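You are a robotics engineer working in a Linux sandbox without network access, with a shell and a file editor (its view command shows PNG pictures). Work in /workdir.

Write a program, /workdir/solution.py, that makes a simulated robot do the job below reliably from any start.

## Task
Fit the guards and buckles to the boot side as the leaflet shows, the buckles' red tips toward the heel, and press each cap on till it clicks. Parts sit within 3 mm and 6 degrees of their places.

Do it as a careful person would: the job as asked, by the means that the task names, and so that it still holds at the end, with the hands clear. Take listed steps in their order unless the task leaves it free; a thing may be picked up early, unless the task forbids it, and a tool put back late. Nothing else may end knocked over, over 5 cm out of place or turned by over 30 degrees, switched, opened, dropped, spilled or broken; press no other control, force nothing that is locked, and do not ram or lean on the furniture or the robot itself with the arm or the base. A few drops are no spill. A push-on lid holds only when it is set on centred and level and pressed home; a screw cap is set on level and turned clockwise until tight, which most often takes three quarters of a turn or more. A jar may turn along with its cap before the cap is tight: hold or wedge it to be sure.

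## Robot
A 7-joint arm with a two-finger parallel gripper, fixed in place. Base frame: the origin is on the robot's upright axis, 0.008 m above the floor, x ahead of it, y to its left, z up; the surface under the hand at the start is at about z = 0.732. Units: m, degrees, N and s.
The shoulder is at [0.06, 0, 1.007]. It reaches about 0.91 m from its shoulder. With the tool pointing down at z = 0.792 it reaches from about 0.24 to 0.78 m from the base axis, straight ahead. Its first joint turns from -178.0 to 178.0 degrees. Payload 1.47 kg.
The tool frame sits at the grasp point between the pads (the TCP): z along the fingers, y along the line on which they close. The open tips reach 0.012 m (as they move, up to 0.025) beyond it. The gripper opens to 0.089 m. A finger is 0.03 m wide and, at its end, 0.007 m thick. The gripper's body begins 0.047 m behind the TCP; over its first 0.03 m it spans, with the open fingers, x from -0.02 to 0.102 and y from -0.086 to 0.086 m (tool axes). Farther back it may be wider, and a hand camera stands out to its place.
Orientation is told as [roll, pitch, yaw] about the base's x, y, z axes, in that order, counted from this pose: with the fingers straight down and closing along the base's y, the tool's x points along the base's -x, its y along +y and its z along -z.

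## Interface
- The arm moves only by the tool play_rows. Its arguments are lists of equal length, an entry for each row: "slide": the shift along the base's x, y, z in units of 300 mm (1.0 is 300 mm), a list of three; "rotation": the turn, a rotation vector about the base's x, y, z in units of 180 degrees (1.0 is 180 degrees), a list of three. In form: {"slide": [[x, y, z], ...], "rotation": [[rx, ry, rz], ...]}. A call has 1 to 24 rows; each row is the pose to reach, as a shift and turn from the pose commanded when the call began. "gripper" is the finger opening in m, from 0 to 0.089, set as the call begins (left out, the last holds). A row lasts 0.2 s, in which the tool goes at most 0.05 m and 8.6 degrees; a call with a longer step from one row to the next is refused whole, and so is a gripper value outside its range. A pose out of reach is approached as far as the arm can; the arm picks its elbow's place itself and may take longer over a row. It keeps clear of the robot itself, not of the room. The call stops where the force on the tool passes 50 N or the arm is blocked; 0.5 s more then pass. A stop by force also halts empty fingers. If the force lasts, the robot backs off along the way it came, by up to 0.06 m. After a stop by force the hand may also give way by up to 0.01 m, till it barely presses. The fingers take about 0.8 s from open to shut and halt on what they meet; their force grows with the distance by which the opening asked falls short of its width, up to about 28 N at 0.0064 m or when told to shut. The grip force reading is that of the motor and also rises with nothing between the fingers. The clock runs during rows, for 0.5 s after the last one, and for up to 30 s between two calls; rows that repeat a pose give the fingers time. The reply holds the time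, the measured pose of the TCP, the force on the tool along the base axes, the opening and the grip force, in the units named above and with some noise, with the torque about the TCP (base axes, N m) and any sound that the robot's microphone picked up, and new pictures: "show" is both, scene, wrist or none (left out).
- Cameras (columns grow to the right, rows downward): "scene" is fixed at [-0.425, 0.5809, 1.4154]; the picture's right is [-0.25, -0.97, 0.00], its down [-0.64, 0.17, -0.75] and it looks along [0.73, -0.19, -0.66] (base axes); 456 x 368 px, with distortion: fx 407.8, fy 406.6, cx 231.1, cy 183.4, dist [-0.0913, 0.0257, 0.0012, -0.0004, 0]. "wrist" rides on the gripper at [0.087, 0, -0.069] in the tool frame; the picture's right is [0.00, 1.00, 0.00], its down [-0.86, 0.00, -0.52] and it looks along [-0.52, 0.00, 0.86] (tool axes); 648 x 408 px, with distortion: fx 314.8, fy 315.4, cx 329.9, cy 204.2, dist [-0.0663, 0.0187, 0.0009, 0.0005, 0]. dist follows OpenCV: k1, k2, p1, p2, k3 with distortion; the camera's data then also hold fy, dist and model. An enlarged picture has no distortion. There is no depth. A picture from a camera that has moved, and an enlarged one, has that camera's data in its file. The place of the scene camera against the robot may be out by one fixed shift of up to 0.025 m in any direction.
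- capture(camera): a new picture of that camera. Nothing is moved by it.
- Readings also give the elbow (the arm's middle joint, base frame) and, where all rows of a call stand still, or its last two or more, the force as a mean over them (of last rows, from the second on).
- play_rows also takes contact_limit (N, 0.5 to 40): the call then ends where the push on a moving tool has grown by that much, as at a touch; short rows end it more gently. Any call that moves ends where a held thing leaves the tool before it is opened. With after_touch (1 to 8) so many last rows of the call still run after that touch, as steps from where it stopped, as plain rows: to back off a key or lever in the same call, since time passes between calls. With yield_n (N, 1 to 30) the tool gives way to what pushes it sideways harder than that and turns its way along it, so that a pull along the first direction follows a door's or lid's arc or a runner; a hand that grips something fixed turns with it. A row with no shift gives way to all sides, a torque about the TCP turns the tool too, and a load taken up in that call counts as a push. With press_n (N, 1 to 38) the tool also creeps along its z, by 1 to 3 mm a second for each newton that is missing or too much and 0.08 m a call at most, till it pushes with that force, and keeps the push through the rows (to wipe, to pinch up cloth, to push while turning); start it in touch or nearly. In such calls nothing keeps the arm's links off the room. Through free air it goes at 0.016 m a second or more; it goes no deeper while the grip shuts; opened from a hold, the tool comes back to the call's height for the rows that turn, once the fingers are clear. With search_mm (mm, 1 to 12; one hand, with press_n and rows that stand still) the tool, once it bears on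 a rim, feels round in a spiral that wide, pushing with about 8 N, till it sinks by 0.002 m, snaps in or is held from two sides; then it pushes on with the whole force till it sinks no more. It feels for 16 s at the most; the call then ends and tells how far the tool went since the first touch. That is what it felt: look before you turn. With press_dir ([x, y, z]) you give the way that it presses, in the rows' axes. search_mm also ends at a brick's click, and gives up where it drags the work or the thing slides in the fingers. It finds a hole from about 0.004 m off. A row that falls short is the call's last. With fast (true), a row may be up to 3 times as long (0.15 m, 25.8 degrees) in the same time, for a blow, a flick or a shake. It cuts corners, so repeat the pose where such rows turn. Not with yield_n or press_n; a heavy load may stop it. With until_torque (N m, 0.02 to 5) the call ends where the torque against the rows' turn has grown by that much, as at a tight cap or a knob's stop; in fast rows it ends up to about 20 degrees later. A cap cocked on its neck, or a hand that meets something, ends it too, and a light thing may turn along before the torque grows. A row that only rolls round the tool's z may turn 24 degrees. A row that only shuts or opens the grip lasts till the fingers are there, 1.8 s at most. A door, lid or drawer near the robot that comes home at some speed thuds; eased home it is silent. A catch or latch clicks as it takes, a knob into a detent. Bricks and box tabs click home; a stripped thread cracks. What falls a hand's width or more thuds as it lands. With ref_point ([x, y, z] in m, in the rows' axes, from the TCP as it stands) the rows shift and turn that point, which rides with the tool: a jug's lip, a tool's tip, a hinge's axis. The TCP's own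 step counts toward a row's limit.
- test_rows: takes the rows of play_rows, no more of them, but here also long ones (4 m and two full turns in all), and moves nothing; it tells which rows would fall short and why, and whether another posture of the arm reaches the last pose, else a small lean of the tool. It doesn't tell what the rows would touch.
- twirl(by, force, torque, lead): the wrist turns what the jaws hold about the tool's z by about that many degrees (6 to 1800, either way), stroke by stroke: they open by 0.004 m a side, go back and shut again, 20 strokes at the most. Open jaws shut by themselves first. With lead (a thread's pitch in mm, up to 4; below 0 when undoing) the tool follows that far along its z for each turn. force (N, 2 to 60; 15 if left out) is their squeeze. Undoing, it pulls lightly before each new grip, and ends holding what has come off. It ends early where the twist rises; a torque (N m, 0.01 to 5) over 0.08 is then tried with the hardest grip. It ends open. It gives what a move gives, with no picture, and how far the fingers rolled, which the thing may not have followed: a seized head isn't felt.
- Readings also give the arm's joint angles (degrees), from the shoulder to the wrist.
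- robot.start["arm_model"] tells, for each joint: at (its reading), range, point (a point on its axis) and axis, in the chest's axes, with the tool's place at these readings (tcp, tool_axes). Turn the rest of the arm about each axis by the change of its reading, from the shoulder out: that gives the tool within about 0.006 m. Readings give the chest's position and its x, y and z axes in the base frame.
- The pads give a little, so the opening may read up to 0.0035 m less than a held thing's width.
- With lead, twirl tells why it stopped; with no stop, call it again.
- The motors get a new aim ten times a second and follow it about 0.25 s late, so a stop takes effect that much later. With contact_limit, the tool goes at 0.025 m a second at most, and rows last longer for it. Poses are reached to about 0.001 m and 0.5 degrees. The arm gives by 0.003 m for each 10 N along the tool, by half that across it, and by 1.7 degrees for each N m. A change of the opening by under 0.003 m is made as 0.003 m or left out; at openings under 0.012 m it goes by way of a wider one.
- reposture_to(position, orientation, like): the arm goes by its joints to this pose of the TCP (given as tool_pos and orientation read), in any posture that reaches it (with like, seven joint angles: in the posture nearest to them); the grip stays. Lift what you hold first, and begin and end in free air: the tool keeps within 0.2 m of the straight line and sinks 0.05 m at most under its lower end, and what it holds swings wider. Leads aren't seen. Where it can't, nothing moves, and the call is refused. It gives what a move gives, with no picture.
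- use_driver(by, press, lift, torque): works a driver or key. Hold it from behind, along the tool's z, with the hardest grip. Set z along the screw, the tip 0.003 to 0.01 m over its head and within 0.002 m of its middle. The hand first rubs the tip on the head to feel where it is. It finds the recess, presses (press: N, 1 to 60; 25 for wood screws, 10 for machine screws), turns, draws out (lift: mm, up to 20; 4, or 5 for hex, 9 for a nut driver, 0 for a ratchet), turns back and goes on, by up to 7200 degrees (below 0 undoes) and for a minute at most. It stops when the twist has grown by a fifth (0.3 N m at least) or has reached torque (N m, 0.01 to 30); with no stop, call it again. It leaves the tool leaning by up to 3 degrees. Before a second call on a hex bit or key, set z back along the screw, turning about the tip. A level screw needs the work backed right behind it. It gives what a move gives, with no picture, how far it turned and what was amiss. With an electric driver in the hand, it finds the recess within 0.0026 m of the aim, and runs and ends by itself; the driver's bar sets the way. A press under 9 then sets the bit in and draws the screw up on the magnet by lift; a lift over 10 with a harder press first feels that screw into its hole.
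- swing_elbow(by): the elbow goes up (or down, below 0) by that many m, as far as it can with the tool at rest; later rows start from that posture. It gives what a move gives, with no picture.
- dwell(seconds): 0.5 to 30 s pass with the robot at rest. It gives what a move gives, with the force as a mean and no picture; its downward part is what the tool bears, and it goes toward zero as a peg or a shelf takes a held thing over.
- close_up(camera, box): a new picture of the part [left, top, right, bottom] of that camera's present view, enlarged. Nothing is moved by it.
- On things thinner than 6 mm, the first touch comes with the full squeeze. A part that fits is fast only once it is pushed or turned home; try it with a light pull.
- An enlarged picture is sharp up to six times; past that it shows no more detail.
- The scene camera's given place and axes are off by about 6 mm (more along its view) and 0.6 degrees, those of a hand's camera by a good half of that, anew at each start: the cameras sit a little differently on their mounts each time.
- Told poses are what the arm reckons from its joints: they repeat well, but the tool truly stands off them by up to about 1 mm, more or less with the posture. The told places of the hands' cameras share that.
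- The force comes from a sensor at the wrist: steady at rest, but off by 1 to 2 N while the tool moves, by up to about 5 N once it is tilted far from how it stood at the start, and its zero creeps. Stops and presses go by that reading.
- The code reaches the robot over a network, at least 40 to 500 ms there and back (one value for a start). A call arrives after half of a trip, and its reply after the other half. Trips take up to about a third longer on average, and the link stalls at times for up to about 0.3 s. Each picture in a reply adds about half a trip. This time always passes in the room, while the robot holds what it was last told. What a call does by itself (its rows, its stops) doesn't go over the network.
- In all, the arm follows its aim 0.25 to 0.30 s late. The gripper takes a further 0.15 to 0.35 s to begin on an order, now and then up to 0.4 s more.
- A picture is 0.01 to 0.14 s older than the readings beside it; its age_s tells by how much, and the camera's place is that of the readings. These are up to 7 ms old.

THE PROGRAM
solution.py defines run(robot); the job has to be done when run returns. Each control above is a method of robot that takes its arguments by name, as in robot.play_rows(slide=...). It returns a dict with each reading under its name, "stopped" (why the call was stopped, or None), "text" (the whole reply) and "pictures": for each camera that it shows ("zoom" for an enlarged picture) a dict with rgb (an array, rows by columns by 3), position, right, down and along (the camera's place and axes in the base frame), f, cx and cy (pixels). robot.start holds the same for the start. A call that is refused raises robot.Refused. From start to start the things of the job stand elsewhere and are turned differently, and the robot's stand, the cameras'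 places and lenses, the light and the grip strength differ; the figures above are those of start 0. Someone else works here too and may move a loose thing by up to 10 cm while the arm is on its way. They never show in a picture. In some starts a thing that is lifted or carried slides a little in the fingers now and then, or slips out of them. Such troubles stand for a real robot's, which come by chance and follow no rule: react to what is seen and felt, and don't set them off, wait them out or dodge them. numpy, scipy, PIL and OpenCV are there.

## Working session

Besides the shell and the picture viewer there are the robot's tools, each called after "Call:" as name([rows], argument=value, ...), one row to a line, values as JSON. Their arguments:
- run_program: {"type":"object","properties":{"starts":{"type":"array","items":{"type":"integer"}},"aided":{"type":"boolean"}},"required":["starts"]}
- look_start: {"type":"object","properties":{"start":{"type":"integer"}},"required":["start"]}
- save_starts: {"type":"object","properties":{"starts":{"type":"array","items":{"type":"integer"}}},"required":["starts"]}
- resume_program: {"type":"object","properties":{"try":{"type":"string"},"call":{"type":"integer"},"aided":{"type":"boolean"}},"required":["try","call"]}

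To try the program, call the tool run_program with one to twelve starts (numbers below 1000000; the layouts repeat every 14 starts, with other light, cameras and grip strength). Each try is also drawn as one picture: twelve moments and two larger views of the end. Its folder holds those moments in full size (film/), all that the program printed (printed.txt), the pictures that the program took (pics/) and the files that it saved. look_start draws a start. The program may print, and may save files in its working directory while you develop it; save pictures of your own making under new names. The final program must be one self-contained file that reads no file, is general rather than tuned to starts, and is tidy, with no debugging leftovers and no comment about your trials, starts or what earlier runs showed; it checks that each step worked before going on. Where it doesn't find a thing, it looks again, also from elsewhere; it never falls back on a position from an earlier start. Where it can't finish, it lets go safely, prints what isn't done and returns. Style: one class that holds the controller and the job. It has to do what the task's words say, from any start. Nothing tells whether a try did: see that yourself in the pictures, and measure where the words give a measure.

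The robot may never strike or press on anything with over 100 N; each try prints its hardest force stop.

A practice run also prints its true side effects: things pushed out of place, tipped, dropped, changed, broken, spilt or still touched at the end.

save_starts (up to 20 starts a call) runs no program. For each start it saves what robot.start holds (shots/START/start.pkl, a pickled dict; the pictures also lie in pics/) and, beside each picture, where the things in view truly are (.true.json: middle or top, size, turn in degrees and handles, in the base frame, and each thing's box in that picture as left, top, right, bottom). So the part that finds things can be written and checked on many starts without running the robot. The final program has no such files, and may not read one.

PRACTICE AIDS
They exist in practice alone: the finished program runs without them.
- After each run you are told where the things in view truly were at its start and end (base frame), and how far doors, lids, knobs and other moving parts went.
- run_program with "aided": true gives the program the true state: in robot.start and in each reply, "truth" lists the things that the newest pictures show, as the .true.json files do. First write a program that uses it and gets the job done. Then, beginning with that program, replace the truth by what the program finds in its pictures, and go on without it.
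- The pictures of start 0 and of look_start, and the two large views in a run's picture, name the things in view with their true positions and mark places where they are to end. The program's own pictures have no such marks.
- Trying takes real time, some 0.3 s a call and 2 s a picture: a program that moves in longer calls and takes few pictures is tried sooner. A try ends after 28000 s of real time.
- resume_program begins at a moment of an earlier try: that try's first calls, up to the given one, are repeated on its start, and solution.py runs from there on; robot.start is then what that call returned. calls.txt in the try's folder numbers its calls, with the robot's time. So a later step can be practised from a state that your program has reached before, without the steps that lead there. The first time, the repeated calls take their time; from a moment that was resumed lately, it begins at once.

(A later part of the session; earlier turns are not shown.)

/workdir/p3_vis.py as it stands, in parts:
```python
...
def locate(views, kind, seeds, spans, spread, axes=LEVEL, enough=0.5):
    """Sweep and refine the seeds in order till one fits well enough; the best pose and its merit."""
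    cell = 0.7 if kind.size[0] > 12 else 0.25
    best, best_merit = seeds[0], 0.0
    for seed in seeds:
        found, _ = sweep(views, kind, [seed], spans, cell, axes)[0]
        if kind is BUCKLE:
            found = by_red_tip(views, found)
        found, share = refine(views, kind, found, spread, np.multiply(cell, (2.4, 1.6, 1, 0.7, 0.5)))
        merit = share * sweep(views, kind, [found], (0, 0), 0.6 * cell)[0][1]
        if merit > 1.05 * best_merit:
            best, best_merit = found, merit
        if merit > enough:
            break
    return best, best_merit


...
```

```bash
cd /workdir && cat p4_job.py
```

```text
# ---------------------------------------------------------------- the hand
# The hand's frame is the told orientation at the TCP: z up the fingers, the camera toward -x.

SHOULDER = np.array([0.06, 0.0, 1.007])
REACH = 0.638
CRUISE = 62
CORNER = 11.5
LOOKOUTS = [(300, 60, 0, 12), (40, 60, 0, 20), (-190, 60, 180, 12),
            (-300, 60, 180, 12), (150, 40, 180, 20), (170, 20, 0, 20), (400, 60, 0, 8)]


def tip_depth(width):
    """How far the finger tips stand beyond the TCP at this opening."""
    return np.sqrt(55 ** 2 - (width / 2 - 8.9) ** 2) - 29.9


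def finger_boxes(width):
    half, tip = width / 2, -tip_depth(width)
    boxes = [((-20, -42 - half, 28), (20, 42 + half, 75))]
    for side in (-1, 1):
        boxes += [((-15, side * half, tip), (15, side * (half + 7.5), tip + 13)),
                  ((-15, side * half, tip + 13), (15, side * (half + 13), 28))]
    return boxes


def hull(width):
    """Points that fill the fingers, the camera and the gripper's body."""
    boxes = finger_boxes(width) + [((-105, -28, 47), (-20, 28, 120)), ((-55, -55, 70), (55, 55, 250))]
    return np.vstack([grid(np.linspace(*box, 6).T) for box in boxes]) * MM


def azimuth(frame):
    x, y, _ = frame[:3, 3] - SHOULDER
    return np.degrees(np.arctan2(y, x))


def wrist_roll(hand):
    """About where the last joint stands when the hand has this pose."""
    return wrap(azimuth(hand) - heading(hand) - 180)


def in_reach(hand):
    x, y, z = apply(inv(hand), SHOULDER)
    return np.hypot(z - 0.247, np.hypot(x, y) - 0.076) < REACH


def path(start, end, step, roll=None):
    """Poses from start to end. Given the last joint's angle, the turn keeps within its range."""
    first, last = (np.r_[f[:3, 3], Rotation.from_matrix(f[:3, :3]).as_euler("ZYX", degrees=True)]
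                   for f in (start, end))
    turn = wrap(last[3] - first[3])
    if roll is not None:
        turn += 360 * round((roll + azimuth(end) - azimuth(start) - turn - wrist_roll(end)) / 360)
    last[3] = first[3] + turn
    count = max(norm(last[:3] - first[:3]) / (step * MM), norm(last[3:] - first[3:]) / 8)
    return [pose(row[:3], *row[3:]) for row in np.linspace(first, last, int(count) + 2)[1:]]


# ---------------------------------------------------------------- the job

class BootFitter:
    """Drives the arm and does the job. A step that doesn't work out raises RuntimeError."""

    def __init__(self, robot):
        self.robot, self.reading = robot, robot.start
        self.aim = self.hand
        self.mount_error = LEVEL
        self.told_mount = inv(self.hand) @ make_view(robot.start["pictures"]["wrist"], LEVEL).told
        self.board = self.leaflet = self.tray = self.held = None
        self.seats, self.loose = leaflet_steps(LEVEL), []
        self.clicked = False

    # ------------------------------------------------------------ moving

    @property
    def hand(self):
        return pose(self.reading["tool_pos"], *self.reading["orientation"][::-1])

    @property
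    def width(self):
        return self.reading["width"] / MM

    def play(self, poses, **options):
        """Play one call's rows; tells whether they ran to their end."""
        rows = np.array(poses)
        turns = Rotation.from_matrix(rows[:, :3, :3] @ self.aim[:3, :3].T).as_rotvec()
        self.reading = self.robot.play_rows(slide=((rows[:, :3, 3] - self.aim[:3, 3]) / 0.3).tolist(),
                                            rotation=(turns / np.pi).tolist(), **options)
        self.clicked |= any(word in str(self.reading.get("heard")) for word in ("snap", "click"))
        miss = inv(poses[-1]) @ self.hand
        miss = np.r_[miss[:3, 3] / MM, Rotation.from_matrix(miss[:3, :3]).as_rotvec(degrees=True)]
        arrived = not self.reading["stopped"] and (norm(miss) < 2.5 or "contact_limit" in options)
        if not (arrived or self.reading["stopped"]):
            self.reading = self.robot.dwell(seconds=1)
            print("   dwell", miss, self.reading["joint angles"])  #DEV
        if not arrived or "press_n" in options:
            self.aim = self.hand
        else:
            self.aim = poses[-1] if "contact_limit" in options else poses[-1] @ nudge(0.3 * miss)
        if self.reading['stopped'] and 'the force on the tool' not in self.reading['stopped'] and 'sank' not in self.reading['stopped']: print('   STOP', self.reading['time_s'], self.reading['stopped'], self.width, self.reading.get('heard'), (inv(self.board) @ self.hand)[:3, 3] / MM)  #DEV
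        if self.held and not self.held.kind.soft and self.width < self.held.width - 5:
            name, self.held = self.held.kind.name, None
            raise RuntimeError(f"the {name} slipped out of the fingers")
        return arrived

    def follow(self, poses, **options):
        return all(self.play(poses[k:k + 22], **options) for k in range(0, len(poses), 22))

    def move(self, target, step=30, **options):
        return self.follow(path(self.aim, target, step), **options)

    def grip(self, width):
        self.play([self.aim], gripper=float(np.clip(width * MM, 0, 0.089)))

    def roll_to(self, hand):
        return abs(wrist_roll(hand) - wrist_roll(self.aim))

    def cruising(self, hand):
        """This pose, lifted if need be till the hand and its load pass over all that lies about."""
        return raised(hand, max(0, CRUISE + (self.board[2, 3] - hand[2, 3]) / MM))

    def rise(self):
        if self.cruising(self.aim)[2, 3] > self.aim[2, 3] + 3 * MM:
            self.move(self.cruising(self.aim), step=15)

    def travel(self, target, **options):
        """Go to a pose at or above the cruising height, backing away from the leaflet to turn."""
        self.rise()
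        points = hull(max(self.width, options.get("gripper", 0) / MM))
        for _ in range(3):
            for back in (0, 50, 100, 150):
                first, second = (pose(-back * MM * self.board[:3, 1]) @ f for f in (self.aim, target))
                way = path(first, second, 40, self.reading["joint angles"][6])
                if all(gap(apply(hand, points), s) > 0 for hand in way for s in self.leaflet_solids()):
                    break
            self.follow(path(self.aim, first, 40) + way + path(second, target, 40), **options)
            if norm(self.hand - target) < 0.03 and apart(self.hand, target) < 3:
                return
        raise RuntimeError("the arm didn't get where it was sent")

    def lift_elbow(self):
        """Turns of the hand swing the elbow aside; when it is far over, bring it back on top."""
        joints = self.reading["joint angles"]
        if abs(joints[2]) > 65 or joints[1] < -35:
            hand = self.board @ at(60, 20, 160, yaw=wrap(heading(self.aim) - heading(self.board)))
            self.travel(hand)
            joints = self.reading["joint angles"]  #DEV
            like = [azimuth(hand), 10, 0, 120, 0, 50, wrist_roll(hand)]
            with suppress(self.robot.Refused):
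                self.reading = self.robot.reposture_to(position=hand[:3, 3].tolist(), like=like,
                                                       orientation=[0, 0, heading(hand)])
                self.aim = self.hand
            print("   elbow", joints, self.reading["joint angles"])  #DEV

    def hover(self, hand, **options):
        """Bring the empty hand as near to a pose as its reach and the leaflet allow."""
        hand, points = hand.copy(), hull(89)
        while not in_reach(hand) or any(gap(apply(hand, points), s) < 5 for s in self.leaflet_solids()):
            hand[:3, 3] += 0.01 * unit(SHOULDER - hand[:3, 3])
        self.lift_elbow()
        with suppress(RuntimeError):
            self.travel(hand, **options)

    def touch_down(self, target, force=4):
        """Lower the hand slowly to this pose, or till it meets something."""
        return self.move(target, step=1, contact_limit=force)

    # ------------------------------------------------------------ what stands where

    def floor(self, point):
        """The spot under a point, on whatever would bear a thing there."""
        x, y, _ = apply(inv(self.board), point) / MM
        level = TABLE
        if cv2.pointPolygonTest(np.float32(BOOT_CORNERS), (x, y), False) > 0:
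            level = 0
        elif gap(np.array([x, y, WOOD - 1]) * MM, (np.eye(4), WOOD_BOX)) < 0:
            level = WOOD
        elif self.tray is not None and (abs(apply(inv(self.tray), point) / MM) < TRAY.size)[:2].all():
            level = TRAY_FLOOR
        return self.board @ at(x, y, level)

    def leaflet_solids(self):
        return [] if self.leaflet is None else [(self.leaflet @ LEAFLET_LEAN, LEAFLET_BOX)]

    def fitted(self):
        return [seat for seat in self.seats if seat.done]

    def obstacles(self, thing):
        """The solids that the hand must keep off as it takes a thing, its own flange among them."""
        posts = [(seat.frame, ((-2.5, -2.5, -20), (2.5, 2.5, seat.post)))
                 for seat in self.seats if seat.kind.snaps]
        return ([(self.board, WOOD_BOX)] + posts + self.leaflet_solids() + solids_of([thing])[1:]
                + [(self.tray, box) for box in TRAY_RIM if self.tray is not None]
                + solids_of(other for other in self.fitted() + self.loose if other is not thing))

    def is_known(self, kind, point):
        alike = [thing for thing in self.fitted() + self.loose if thing.kind is kind]
        return any(gap(point, solid) < 1.5 for solid in solids_of(alike))

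    def lacking(self, kind):
        wanted = sum(seat.kind is kind and not seat.done for seat in self.seats)
        return wanted > sum(thing.kind is kind for thing in self.loose)

    # ------------------------------------------------------------ looking

    def as_view(self, picture):
        view = make_view(picture, self.mount_error)
        view.blinds += [(self.hand, box) for box in finger_boxes(self.width - 2)]
        return view

    def look(self):
        return self.as_view(self.robot.capture(camera="wrist")["pictures"]["wrist"])

    def zoom(self, frame, size):
        """An enlarged picture of what lies within size (mm, along each axis) of a pose."""
        whole = self.robot.start["pictures"]["wrist"]
        full = np.array(np.shape(whole["rgb"])[1::-1])
        camera = self.hand @ self.told_mount @ self.mount_error
        corners = apply(inv(camera) @ frame, grid(np.outer(size, (-MM, MM))))
        pixels = cv2.projectPoints(corners, np.zeros(3), np.zeros(3), lens_of(whole),
                                   np.array(whole.get("dist", np.zeros(5)), float))[0][:, 0]
        half = full * np.clip((np.ptp(pixels, axis=0) / full).max(), 1 / 6, 0.9) / 2
        middle = np.clip((pixels.min(0) + pixels.max(0)) / 2, half, full - half)
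        box = [int(edge) for edge in (*(middle - half), *(middle + half))]
        return self.as_view(self.robot.close_up(camera="wrist", box=box)["pictures"]["zoom"])

    def look_from(self, x, y, yaw, pitch, height=350, **options):
        """Take a picture with the camera at this place over the board."""
        camera = self.board @ at(x, y, height, yaw=yaw, pitch=pitch)
        self.hover(camera @ pose(-self.told_mount[:3, 3]), **options)
        return self.look()

    def measure(self, kind, frame, span, blinds=()):
        """The pose of a thing that should lie like this, give or take a level shift; or None."""
        view = self.zoom(frame @ kind.core, (*np.add(kind.size[:2], span / 2 + 2), 9))
        view.blinds += blinds
        seeds = [pose(frame[:3, 3], yaw) @ pose(-frame[:3, 3]) @ frame for yaw in (0, -4, 4)]
        found, merit = locate([view], kind, seeds, (span, span, 0), (2, 2, 0.3, 0.5, 0.5, 2))
        trace(self, "measure", view, kind, found, frame, 0, merit)  #DEV
        as_thought = lean(inv(frame) @ found) < 3 and abs(found - frame)[2, 3] < 2.5 * MM
        return found if merit > 0.36 and as_thought else None

    def examine(self, kind, point):
        """The pose of a thing near this point, however it lies, seen from three sides; or None."""
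        spot = raised(self.floor(point), 10)
        span, cell = 6 + kind.size[0] / 2, min(3, kind.size[0] / 6.5)
        views = []
        for yaw in (0, -90, 180)[::1 if wrist_roll(self.aim) < 0 else -1]:
            self.hover(self.cruising(spot @ at(z=60, yaw=yaw)), gripper=0.089)
            views.append(self.zoom(spot, (kind.size[0] + span / 2,) * 2 + (10,)))
        rough = sweep(views, kind, tumbled(spot[:3, 3], kind), (span, span, 9), cell,
                      every=len(kind.edges) // 100)
        found, merit = locate(views, kind, [frame for frame, _ in rough[:16]], (cell / 2,) * 3,
                              (2, 2, 2, 6, 6, 6 if kind.period else 0.01), enough=0.75)
        for view in views: trace(self, "examine", view, kind, found, spot, rough[0][1], merit)  #DEV
        return found if merit > 0.27 else None

    def measure_held(self):
        """Bring the pose of the held thing in the hand up to date."""
        kind, frame = self.held.kind, self.held.frame
        core = (frame @ kind.core)[:3, 3]
        seeds = [self.hand @ pose(core, pitch=pitch) @ pose(-core) @ frame
                 for pitch in sorted(range(-48, 49, 6), key=abs)]
        view = self.zoom(seeds[0] @ kind.core, (*np.add(kind.size[:2], 6), 11))
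        found, merit = locate([view], squashed(kind, self.width) if kind.soft else kind, seeds,
                              (8, 1, 6), (2, 2, 2, 2, 2, 1 if kind.period else 0.01), self.hand)
        trace(self, "held", view, kind, found, seeds[0], 0, merit)  #DEV
        if merit < 0.27:
            raise RuntimeError(f"the {kind.name} isn't seen in the fingers")
        self.held.frame = inv(self.hand) @ found

    def find_boot(self):
        """Look down from high up, to one side and the other, till the boot's outline shows."""
        self.move(raised(self.aim, max(0, 1100 - self.aim[2, 3] / MM)), gripper=0.089)
        for bearing in azimuth(self.aim) + np.array([0, -25, 25, -50, 50, -80, 80]):
            hand = pose([*SHOULDER[:2], 1.12], bearing) @ at(480, yaw=180, pitch=12)
            self.follow(path(self.aim, hand, 40, self.reading["joint angles"][6]) + [hand])
            view = self.look()
            spots = [on_level(view, pixel, 0.76) for pixel in blobs(view, *BOOT.cues[0], 0.47)]
            for spot in [spot for spot in spots if 0.25 < norm((spot - SHOULDER)[:2]) < 0.75][:6]:
                found, _ = sweep([view], BOOT, turned(pose(spot), BOOT), (110, 110, 0), 6)[0]
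                found, share = refine([view], BOOT, found, (10, 10, 20, 0.3, 0.3, 3), (12, 8, 4, 2))
                trace(self, "boot", view, BOOT, found, pose(spot), share, 0)  #DEV
                if share > 0.85 and len(visible_edges(view, BOOT, found)[0]) > 0.3 * len(BOOT.edges):
                    self.board = upright(found)
                    return
        raise RuntimeError("the boot side wasn't found")

    def calibrate(self):
        """Fit the board's pose and the error of the camera's mount to views from several sides."""
< truncated lines 291-329 >
... *cue, 0.4):
                seed = self.board
                for _ in range(2):
                    seed = self.floor(on_level(view, pixel, seed[2, 3] + 0.8 * kind.size[2] * MM))
                x, y, _ = (inv(self.board) @ seed)[:3, 3] / MM
                if abs(x - 50) < 600 and abs(y - 70) < 330 and in_sight(view, seed[:3, 3]):
                    seeds.append(seed)
            for seed in seeds[:7 if kind.period else 30]:
                if not self.is_known(kind, raised(seed, 7)[:3, 3]):
                    found, score = sweep([view], kind, turned(seed, kind), (span, span, 0), cell, seed)[0]
                    trace(self, "sight", view, kind, found, seed, 0, score)  #DEV
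                    if score > 0.35:
                        found, _ = refine([view], kind, found, (2, 2, 0.1, 0.1, 0.1, 3), (2 * cell, cell))
                    yield found, score

    def note(self, kind, frame):
        if frame is not None and not self.is_known(kind, (frame @ kind.core)[:3, 3]):
            self.loose.append(SimpleNamespace(kind=kind, frame=frame))

    def survey(self):
        """Find the tray and all that is still to be fitted, from more places if need be.

        While something is missing, the likeliest doubtful spots get a closer look as well.
        """
        self.loose, self.tray = [], None
        mishap, doubts, examined = self.hand, [], []
        for count, lookout in enumerate(LOOKOUTS, 1):
            view = self.look_from(*lookout, gripper=0.089 if count <= 3 else 0.0)
            view.blinds += self.leaflet_solids()
            if self.tray is None:
                self.tray = next((frame for frame, score in self.sightings(view, TRAY) if score > 0.35), None)
            for kind in filter(self.lacking, PARTS):
                for rough, score in self.sightings(view, kind):
                    doubts.append((apart(rough, mishap) / 600 - score, kind, raised(rough, 7)[:3, 3]))
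                    if score > 0.35:
                        self.note(kind, self.measure(kind, rough, 3))
                    if not self.lacking(kind):
                        break
            for _, kind, point in sorted(doubts, key=lambda doubt: doubt[0]):
                fresh = all(other is not kind or norm(point - spot) > kind.size[0] * MM / 2
                            for other, spot in examined)
                if len(examined) < 2 * count - 4 and fresh and self.lacking(kind) and not self.is_known(kind, point):
                    examined.append((kind, point))
                    self.note(kind, self.examine(kind, point))
            if not any(map(self.lacking, PARTS)):
                break
        print("survey", self.reading["time_s"], len(self.loose), [k.name for k in PARTS if self.lacking(k)])  #DEV

    # ------------------------------------------------------------ taking

    def grasps(self, kind, frame):
        """Ways to take a thing that lies like this, each with a cost.

        Cheapest are those that let it be fitted at once or, if it has toppled, be stood up.
        """
        core = (frame @ kind.core)[:3, 3]
        styles = [(0, over) for over in (kind.offset, CORNER, -CORNER)]
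        styles += [(pitch, 13 * min(pitch / 25, 1)) for pitch in range(-25, 51, 5) if pitch]
        for turn in range(0, 360, 90 if kind.period else 15):
            lengthwise = bool(kind.period and turn % 180)
            width = kind.grips[lengthwise]
            jaws = (frame @ pose(yaw=turn))[:3, 1]
            if abs(jaws[2]) > (0.5 if kind.period else 0.2):
                continue
            for (pitch, over), shallow in product(styles, (0, 2.5)):
                depth = (5 if kind.period else 3.6) - shallow - (15 - abs(over)) * abs(np.sin(np.radians(pitch)))
                hand = pose(core - depth * MM * UP, np.degrees(np.arctan2(-jaws[0], jaws[1])), pitch)
                hand = hand @ at(-over, 0, tip_depth(width - 2))
                if lean(frame) < 45:
                    handy = over == kind.offset and not lengthwise
                else:
                    handy = over == CORNER and hand[:3, 0] @ frame[:3, 2] < 0.3
                roll = abs(wrist_roll(hand))
                cost = (40 * (not handy) + 0.5 * abs(pitch) + 10 * shallow + 200 * jaws[2] ** 2
                        + max(0, roll - 125) + self.roll_to(hand) / 90)
                if roll < 160 and in_reach(hand):
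                    for play in (14, 7, 4):
                        yield SimpleNamespace(hand=hand, turn=turn * bool(kind.period), width=width,
                                              opening=width + play, cost=cost + 90 / play)

    def best_grasp(self, thing):
        best, solids = None, self.obstacles(thing)
        solids = [solid for solid in solids if gap(thing.frame[:3, 3], solid) < 200]
        for grasp in sorted(self.grasps(thing.kind, thing.frame), key=lambda g: g.cost):
            if best and grasp.cost > best.cost:
                break
            points = apply(grasp.hand, hull(grasp.opening))
            gaps = np.array([gap(points, solid) for solid in solids] + [5])
            grasp.cost += 4 * (np.maximum(3.5 - gaps, 0) ** 2).sum()
            if gaps.min() > 0.3 and (not best or grasp.cost < best.cost):
                best = grasp
        if not best:
            raise RuntimeError(f"the fingers can't get at the {thing.kind.name}")
        return best

    def approach(self, thing):
        """Bring the open hand over a thing; gives the grasp that it is ready for."""
        self.lift_elbow()
        grasp = self.best_grasp(thing)
        print("pick", thing.kind.name, self.reading["time_s"], Rotation.from_matrix((inv(self.board) @ grasp.hand)[:3, :3]).as_euler("ZYX", degrees=True).round(), (inv(grasp.hand) @ thing.frame @ thing.kind.core)[:3, 3] / MM, grasp.opening, round(grasp.cost, 1))  #DEV
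        self.travel(self.cruising(raised(grasp.hand, 30)), gripper=grasp.opening * MM)
        return grasp

    def pick(self, thing):
        """Take a loose thing, after a last look at it."""
        kind, grasp = thing.kind, self.approach(thing)
        frame = self.measure(kind, thing.frame, 8)
        if frame is None:
            frame = self.examine(kind, thing.frame[:3, 3])
            if frame is None:
                raise RuntimeError(f"the {kind.name} isn't where it was")
            thing.frame = frame
            grasp = self.approach(thing)
        hand = pose(frame[:3, 3], heading(frame @ inv(thing.frame))) @ pose(-thing.frame[:3, 3]) @ grasp.hand
        self.move(raised(hand, 26))
        self.move(hand, step=5, contact_limit=6)
        print("   down", (inv(hand) @ self.hand)[:3, 3] / MM, self.reading["joint angles"], str(self.reading["stopped"])[:17])  #DEV
        if norm((self.hand - hand)[:3, 3]) > 3 * MM:
            raise RuntimeError(f"the fingers didn't get down to the {kind.name}")
        self.grip(grasp.width - 9)
        print("   width", round(self.width, 1), self.reading["force"])  #DEV
        if not (kind.soft or abs(self.width - grasp.width) < 4.5):
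            self.grip(grasp.opening)
            raise RuntimeError(f"the fingers missed the {kind.name}")
        core = inv(self.hand) @ frame @ kind.core
        core = pose(core[:3, 3] * [1, 0, 1], pitch=pitch_of(core)) @ pose(yaw=-grasp.turn)
        self.held = SimpleNamespace(kind=kind, width=grasp.width, frame=core @ inv(kind.core))
        self.loose = [other for other in self.loose if other is not thing]
        self.rise()

    def let_go(self, play=8):
        width, self.held = self.held.width, None
        self.grip(width + play)

    def put_down(self):
        """Set the held thing on a free spot of the bare wood, as upright as the hand can turn it."""
        def hand_for_it():
            core = held.frame @ held.kind.core
            needed = wrap(-pitch_of(core) - 30) + 30
            turn = dict(yaw=-90, pitch=np.clip(needed, -25, 60)) if needed > -50 else {}
            return spot @ at(z=2, **turn) @ pose(-core[:3, 3])

        held = self.held
        spots = [self.board @ at(x, y, WOOD) for x, y in ((140, 100), (160, 45), (140, 150))]
        spot = max(spots, key=lambda s: min([90] + [apart(s, t.frame) for t in self.loose]))
        self.travel(self.cruising(raised(hand_for_it(), 40)))
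        with suppress(RuntimeError):
            self.measure_held()
        hand = hand_for_it()
        self.move(raised(hand, 30))
        if self.move(raised(hand, 16), step=5, contact_limit=6):
            self.touch_down(hand)
        print("   put", (inv(spot) @ self.hand @ held.frame @ held.kind.core)[:3, 3] / MM, round(lean(self.hand @ held.frame)), round(lean(self.hand)), self.reading["force"], self.reading["joint angles"])  #DEV
        self.let_go(20)
        self.rise()
        self.loose.append(SimpleNamespace(kind=held.kind, frame=pose(spot[:3, 3], heading(hand @ held.frame))))
        return self.loose[-1]

    # ------------------------------------------------------------ fitting

    def held_well(self):
        """Whether the held thing stands straight, and a cap far enough forward to clear its part."""
        kind, frame = self.held.kind, self.held.frame
        return lean(frame) < 6 and abs(frame[0, 0]) > 0.9 and (kind is not CAP or frame[0, 3] > 4.8 * MM)

    def carry_to(self, seat):
        """Bring the held thing over its seat; gives its pose there, as the camera sees the board."""
        places = [seat.frame @ pose(yaw=yaw) for yaw in ((0,) if seat.kind is BUCKLE else (0, 180))]
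        if seat.kind is CAP:
            places = [place for place in places if (inv(place) @ seat.base.frame)[0, 3] > 0]
        place = min(places, key=lambda place: self.roll_to(place @ inv(self.held.frame)))
        self.travel(self.cruising(raised(place @ inv(self.held.frame), seat.post + 12)))
        self.measure_held()
        return self.board_from_here() @ inv(self.board) @ place

    def set_on(self, seat, place):
        """Lower the held thing onto its posts, feeling for them if it lands on top."""
        rest = 1.3 if seat.kind.snaps else 0

        def height():
            return (inv(place) @ self.hand @ self.held.frame)[2, 3] / MM - rest

        hand = place @ inv(self.held.frame)
        self.move(raised(hand, seat.post + 4))
        self.touch_down(raised(hand, rest - 0.5))
        print("   in", (inv(place) @ self.hand @ self.held.frame)[:3, 3] / MM, self.reading["force"], self.reading["joint angles"], str(self.reading["stopped"])[:40])  #DEV
        if height() > 1.2:
            self.play([self.aim] * 3, press_n=4, search_mm=4, press_dir=[0, 0, -1])
            print("   search", (inv(place) @ self.hand @ self.held.frame)[:3, 3] / MM, self.reading["force"], str(self.reading["stopped"])[18:50])  #DEV
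        self.measure_held()
        print("   seated", (inv(place) @ self.hand @ self.held.frame)[:3, 3] / MM)  #DEV
        return height() < 2 and apart(self.hand @ self.held.frame, place) < 2

    def press_home(self, kind, place):
        """Press on a cap's top with the shut fingers, harder and harder till it clicks.

        The arm gives outward as it is pushed up, so the stroke leans inward to keep the push straight.
        """
        top = place @ at(-kind.offset, 0, kind.size[2] + tip_depth(0))
        stroke = MM * (0.4 * unit((SHOULDER - top[:3, 3]) * [1, 1, 0]) - UP)
        self.move(raised(self.aim, (top[2, 3] - self.aim[2, 3]) / MM + 6))
        self.grip(0)
        self.move(raised(top, 4))
        self.touch_down(top, 15)
        for depth in range(8, 40, 4):
            self.move(pose(depth * stroke) @ top, step=2.5, contact_limit=30)
            print("   press", (inv(top) @ self.hand)[:3, 3] / MM, self.reading["force"], str(self.reading["stopped"])[:17], self.reading.get("heard"))  #DEV
            if self.clicked or self.reading["force"][2] > 38:
                break
        self.follow([self.aim] + path(self.aim, top, 6) + path(top, raised(top, 8), 6))

    def is_seated(self, seat):
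        """Whether a picture, from the toe's side or the heel's, shows the thing down on its seat."""
        place = seat.frame
        above = solids_of(other for other in self.fitted() if other.base is seat)
        hands = [self.cruising(place @ at(z=50, yaw=yaw)) for yaw in (0, 180)]
        for hand in sorted(hands, key=self.roll_to):
            self.travel(hand, gripper=(seat.kind.grips[0] + 14) * MM)
            frame = self.measure(seat.kind, place, 2.5, above)
            if frame is not None and apart(frame, place) < 2.5 and abs(heading(inv(place) @ frame)) < 5:
                return True
        return False

    def fill(self, seat):
        """Fetch what belongs on a seat, and fit it."""
        kind = seat.kind
        if seat.base and not self.is_seated(seat.base):
            seat.base.done = False
            raise RuntimeError(f"the {seat.base.kind.name} has left its seat")
        things = [thing for thing in self.loose if thing.kind is kind]
        if not things:
            raise RuntimeError(f"no {kind.name} was found")
        self.pick(min(things, key=lambda thing: apart(thing.frame, self.board)))
        self.clicked = False
        for _ in range(6):
            place = self.carry_to(seat) if self.held_well() else None
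            if not self.held_well():
                self.pick(self.put_down())
            elif self.set_on(seat, place):
                break
        else:
            raise RuntimeError(f"the {kind.name} wouldn't go onto its post")
        self.let_go()
        if kind.snaps:
            self.press_home(kind, place)
        seat.done, seat.clicked = self.is_seated(seat), self.clicked
        if not seat.done:
            raise RuntimeError(f"the {kind.name} isn't on its seat")

    def assemble(self):
        """Fill the seats in order; after a mishap, free the hand and take stock afresh."""
        while seat := next((seat for seat in self.seats if not seat.done), None):
            try:
                self.fill(seat)
            except RuntimeError as trouble:
                seat.mishaps += 1
                if seat.mishaps > 4:
                    raise
                print(f"{trouble}; looking again")
                self.free_hand()
                self.survey()

    def free_hand(self):
        with suppress(RuntimeError):
            if self.held:
                self.put_down()

    def work(self):
        try:
            self.find_boot()
            self.calibrate()
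            self.find_leaflet()
            self.survey()
            self.assemble()
        except (RuntimeError, self.robot.Refused) as trouble:
            print(f"stopping: {trouble}")
            self.free_hand()
        self.move(raised(self.aim, 60))
        for seat in self.seats:
            if not seat.done:
                print(f"not done: {seat.name}")
            elif seat.kind.snaps and not seat.clicked:
                print(f"pressed, but no click was heard: {seat.name}")


def run(robot):
    BootFitter(robot).work()
```

```bash
cd /workdir && cat p5_dev.py resume.sh sum.sh ed.py pr.py tl.py
```

```text
import time as _time
np.set_printoptions(precision=2, suppress=True, linewidth=200)
TILES = []
def trace(job, tag, view, kind, found, prior, share, score):
    W = found
    D = inv(prior) @ W
    Bd = inv(job.board) @ W if job.board is not None else W
    edges = visible_edges(view, kind, found)[0]
    if tag == "sight" and score < 0.25: return
    print(f"  [{len(TILES)}] {tag} {kind.name}: at", (Bd[:3, 3] / MM).round(1), round(heading(Bd)), f"lean {lean(Bd):.0f} d", (D[:3, 3] / MM).round(1),
          Rotation.from_matrix(D[:3, :3]).as_rotvec(degrees=True).round(1), (f"share {share:.2f} " if share else "") + f"score {score:.2f} n {len(edges)}")
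    if tag in ("sight", "board"): return
    im = np.clip(view.rgb[:408, :648, ::-1], 0, 255).astype(np.uint8)
    im = cv2.resize(im, None, fx=.5, fy=.5, interpolation=cv2.INTER_AREA)
    for p in project(view, apply(found, edges[:, :3])):
        cv2.circle(im, tuple(int(round((a - .5) * 8)) for a in p), 8, (255, 0, 255), -1, cv2.LINE_AA, 4)
    T = np.zeros((204, 324, 3), np.uint8); T[:im.shape[0], :im.shape[1]] = im
    cv2.putText(T, f"{len(TILES)} {tag} {kind.name} {score:.2f}", (2, 12), 0, .42, (0, 255, 255), 1)
    TILES.append(T)
def save_tiles():
    for k in range(0, len(TILES), 30):
        t = TILES[k:k + 30]; t = t + [t[0] * 0] * (-len(t) % 5)
        cv2.imwrite(f"tiles{k // 30}.jpg", np.vstack([np.hstack(t[i:i + 5]) for i in range(0, len(t), 5)]))
import builtins
def print(*a):
    with open("log.txt", "a") as f: builtins.print(*a, file=f)

import pickle
class Counter:
    def __init__(s, robot): s._r, s.n = robot, 0
    def __getattr__(s, k):
        f = getattr(s._r, k)
        if k in ("start", "Refused"): return f
        def g(*a, **kw):
            s.n += 1
            return f(*a, **kw)
        return g
KINDS = {k.name: k for k in (SLIDER, GUARD, BUCKLE, PAD, DISC, CAP, RED_CAP)}
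STATES = {}
_fill = BootFitter.fill
def fill(self, seat):
    STATES[self.robot.n] = dict(board=self.board, leaflet=self.leaflet, tray=self.tray, told_mount=self.told_mount, mount_error=self.mount_error, aim=self.aim,
        done=[bool(s.done) for s in self.seats], things=[(t.kind.name, t.frame) for t in self.loose])
    print("== call", self.robot.n, "seat", [s is seat for s in self.seats].index(True), seat.kind.name, self.reading["time_s"])
    return _fill(self, seat)
BootFitter.fill = fill
def restore(robot, state):
    robot = Counter(robot)
    robot.start = {**robot.start, **robot.capture(camera="wrist")}
    job = BootFitter(robot)
    job.seats = leaflet_steps(state["board"])
    for s, d in zip(job.seats, state.pop("done")): s.done = d
    job.loose = [SimpleNamespace(kind=KINDS[n], frame=f) for n, f in state.pop("things")]
    job.__dict__.update(state)
    return job
def finish(job):
    save_tiles()
    pickle.dump(STATES, open("states.pkl", "wb"))
    print("DONE", "".join("x" if s.done else "-" for s in job.seats))
def run(robot):
    job = BootFitter(Counter(robot))
    try:
        job.work()
    finally:
        finish(job)
#!/bin/bash
# resume.sh RUNDIR CALL [python statements]
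cd /workdir && ./build.sh && python3 - "$@" <<'P'
import sys,pickle,base64
S=pickle.load(open(f'runs/{sys.argv[1]}/states.pkl','rb'))[int(sys.argv[2])]
body=sys.argv[3] if len(sys.argv)>3 else 'job.assemble()'
body='\n'.join('        '+l for l in body.split('\n'))
open('solution.py','a').write(f'''
def run(robot):
    import base64
    job = restore(robot, pickle.loads(base64.b64decode({base64.b64encode(pickle.dumps(S))!r})))
    try:
{body}
    finally:
        finish(job)
''')
P
#!/bin/bash
for d in $(ls -d runs/$1_start* | sort -t t -k3 -n); do echo "#### $d $(tail -1 $d/log.txt)"; grep -h "STOP\|looking again\|clicked False\|stopping\|not done\|no click\|^survey.*\['" $d/log.txt | sed 's/; the commanded pose is now the measured one//; s/stopped in row/row/' | cut -c1-150; done
def sub(s,a,b):
    assert s.count(a)==1,(s.count(a),a)
    return s.replace(a,b)
def between(s,a,b,new):
    i=s.index(a); j=s.index(b,i) if b else len(s)
    return s[:i]+new+s[j:]
import glob,re,sys
for f in sorted(glob.glob(f'runs/{sys.argv[1]}*/log.txt')):
    out=[];cur=[]
    for l in open(f):
        if l.startswith('   press'):
            z=float(l[l.index('[')+1:l.index(']')].split()[2]); cur.append(f"{z:.1f}"+('*' if 'snap' in l else ''))
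        elif cur and 'dwell' not in l: out.append('/'.join(cur)); cur=[]
    print(f[5:-8],' '.join(out))
import cv2,sys,numpy as np
T=[]
for a in sys.argv[1:]:
    r,ns=a.split(':')
    for n in map(int,ns.split(',')):
        im=cv2.imread(f'runs/{r}/tiles{n//30}.jpg'); k=n%30
        T.append(im[k//5*204:k//5*204+204,k%5*324:k%5*324+324])
c=min(4,len(T)); T+=[T[0]*0]*(-len(T)%c)
cv2.imwrite('m.png',np.vstack([np.hstack(T[i:i+c]) for i in range(0,len(T),c)]))
```

```bash
cd /workdir && sed -n 286,335p p4_job.py; sed -i 's/\[found\], (0, 0), 0.6/[found], (0, 0, 0), 0.6/' p3_vis.py; ls runs | tail -20; ./resume.sh 018_start10 166 'job.aim = job.hand
job.survey()
job.assemble()'
```

```text
                    return
        raise RuntimeError("the boot side wasn't found")

    def calibrate(self):
        """Fit the board's pose and the error of the camera's mount to views from several sides."""
        def placed(change, view):
            return view.camera @ inv(view.told @ nudge(change[6:])) @ self.board @ nudge(change[:6])

        places = ((0, 70, 180, 30), (210, 60, 180, -5), (50, 170, -90, 0), (-90, 30, 0, -5), (120, 70, 0, 30))
        views = [self.look_from(*place, height=210) for place in places]
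        change, share = fit(views, BOOT, placed, (10, 10, 15, 0.03, 0.03, 2, 4, 4, 6, 0.4, 0.4, 0.4),
                            (16, 12, 8, 5, 3, 2, 1.5))
        print("calibrate", change.round(2), share)  #DEV
        if share < 0.7:
            raise RuntimeError("the views of the boot side don't agree")
        self.board, self.mount_error = self.board @ nudge(change[:6]), nudge(change[6:])
        self.seats = leaflet_steps(self.board)

    def board_from_here(self):
        """The board's pose as the camera sees it now, which takes out the arm's own error here."""
        view = self.look()
        view.blinds += solids_of(self.fitted())
        view.blinds += [(self.hand @ frame, box) for frame, box in solids_of([self.held])]
        found, share = refine([view], BOOT, self.board, (1, 1, 0.1, 0.02, 0.02, 0.3), (3, 1.5, 1))
        trace(self, "board", view, BOOT, found, self.board, share, 0)  #DEV
        return found if share > 0.6 else self.board

    def find_leaflet(self):
        """Find the leaflet that stands behind the board, so as to keep clear of it."""
        for x in (100, -50, 250):
            view = self.look_from(x, 250, -90, 24, height=380)
            seeds = [self.board @ at(x, 280, TABLE + 2, yaw=yaw) for yaw in np.arange(-24, 25, 1.5)]
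            found, score = sweep([view], LEAFLET, seeds, (150, 75, 0), 3, self.board)[0]
            trace(self, "leaflet", view, LEAFLET, found, seeds[16], 0, score)  #DEV
            if score > 0.5:
                self.leaflet = found
                return

    def sightings(self, view, kind):
        """What may be things of a kind not yet known, in a whole picture: rough poses and scores."""
        cell, span = max(1.2, kind.size[0] / 25), 0.6 * kind.size[0] if kind.period else 6
        for cue in kind.cues:
            seeds = []
            for pixel in blobs(view, *cue, 0.4):
                seed = self.board
                for _ in range(2):
                    seed = self.floor(on_level(view, pixel, seed[2, 3] + 0.8 * kind.size[2] * MM))
                x, y, _ = (inv(self.board) @ seed)[:3, 3] / MM
                if abs(x - 50) < 600 and abs(y - 70) < 330 and in_sight(view, seed[:3, 3]):
                    seeds.append(seed)
015_start3
015_start7
016_start0
016_start3
016_start5
016_start7
017_start7
018_start0
018_start1
018_start10
018_start11
018_start12
018_start2
018_start3
018_start4
018_start5
018_start6
018_start8
018_start9
019_start1
1162 solution.py
```

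Call:
resume_program(try="018_start10", call=166)

```text
start 10: the program crashed; ended at 1542 s after 701 calls; force stops 0; side effects: none; picture: runs/020_start10/film.png
truly, at the start (base frame, m): blue heel guard middle [0.365, 0.317, 0.75], turned -81.0 degrees; white toe slider middle [0.513, 0.326, 0.75], turned -35.0 degrees; lever buckle middle [0.477, 0.45, 0.75], turned 0.0 degrees; lever buckle middle [0.369, 0.448, 0.75], turned 80.0 degrees; lever buckle middle [0.528, 0.538, 0.75], turned -4.0 degrees; yellow ankle pad middle [0.53, -0.097, 0.747], turned 131.0 degrees; grey ankle disc middle [0.683, -0.226, 0.748], turned 52.0 degrees; brass rivet cap middle [0.339, -0.119, 0.752], turned -88.0 degrees; brass rivet cap middle [0.34, -0.162, 0.752], turned -88.0 degrees; brass rivet cap middle [0.342, -0.205, 0.752], turned -88.0 degrees; brass rivet cap middle [0.343, -0.248, 0.752], turned -88.0 degrees; brass rivet cap middle [0.382, -0.117, 0.752], turned -88.0 degrees; brass rivet cap middle [0.383, -0.16, 0.752], turned -88.0 degrees; brass rivet cap middle [0.385, -0.203, 0.752], turned -88.0 degrees; brass rivet cap middle [0.386, -0.246, 0.752], turned -88.0 degrees; brass rivet cap middle [0.424, -0.115, 0.752], turned -88.0 degrees
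truly, at the end (base frame, m): blue heel guard middle [0.332, 0.193, 0.768], turned -84.0 degrees; white toe slider middle [0.348, 0.027, 0.768], turned -84.0 degrees; lever buckle middle [0.515, 0.183, 0.768], turned -84.0 degrees; lever buckle middle [0.563, 0.187, 0.768], turned -84.0 degrees; lever buckle middle [0.468, 0.178, 0.768], turned -84.0 degrees; yellow ankle pad middle [0.53, -0.097, 0.747], turned 131.0 degrees; grey ankle disc middle [0.683, -0.226, 0.748], turned 52.0 degrees; brass rivet cap middle [0.306, 0.098, 0.764], turned -53.0 degrees; brass rivet cap middle [0.56, 0.215, 0.77], turned 32.0 degrees; brass rivet cap middle [0.512, 0.21, 0.77], turned 30.0 degrees; brass rivet cap middle [0.464, 0.206, 0.77], turned 2.0 degrees; brass rivet cap middle [0.351, -0.01, 0.77], turned 89.0 degrees; brass rivet cap middle [0.334, 0.166, 0.77], turned 158.0 degrees; brass rivet cap middle [0.565, 0.159, 0.77], turned 122.0 degrees; brass rivet cap middle [0.518, 0.155, 0.77], turned 136.0 degrees; brass rivet cap middle [0.344, 0.064, 0.77], turned -89.0 degrees
Traceback (most recent call last):
  File "solution.py", line 1170, in run
    job.assemble()
    ~~~~~~~~~~~~^^
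  File "solution.py", line 1062, in assemble
    self.fill(seat)
    ~~~~~~~~~^^^^^^
  File "solution.py", line 1142, in fill
    return _fill(self, seat)
  File "solution.py", line 1040, in fill
    raise RuntimeError(f"no {kind.name} was found")
RuntimeError: no brass cap was found
```

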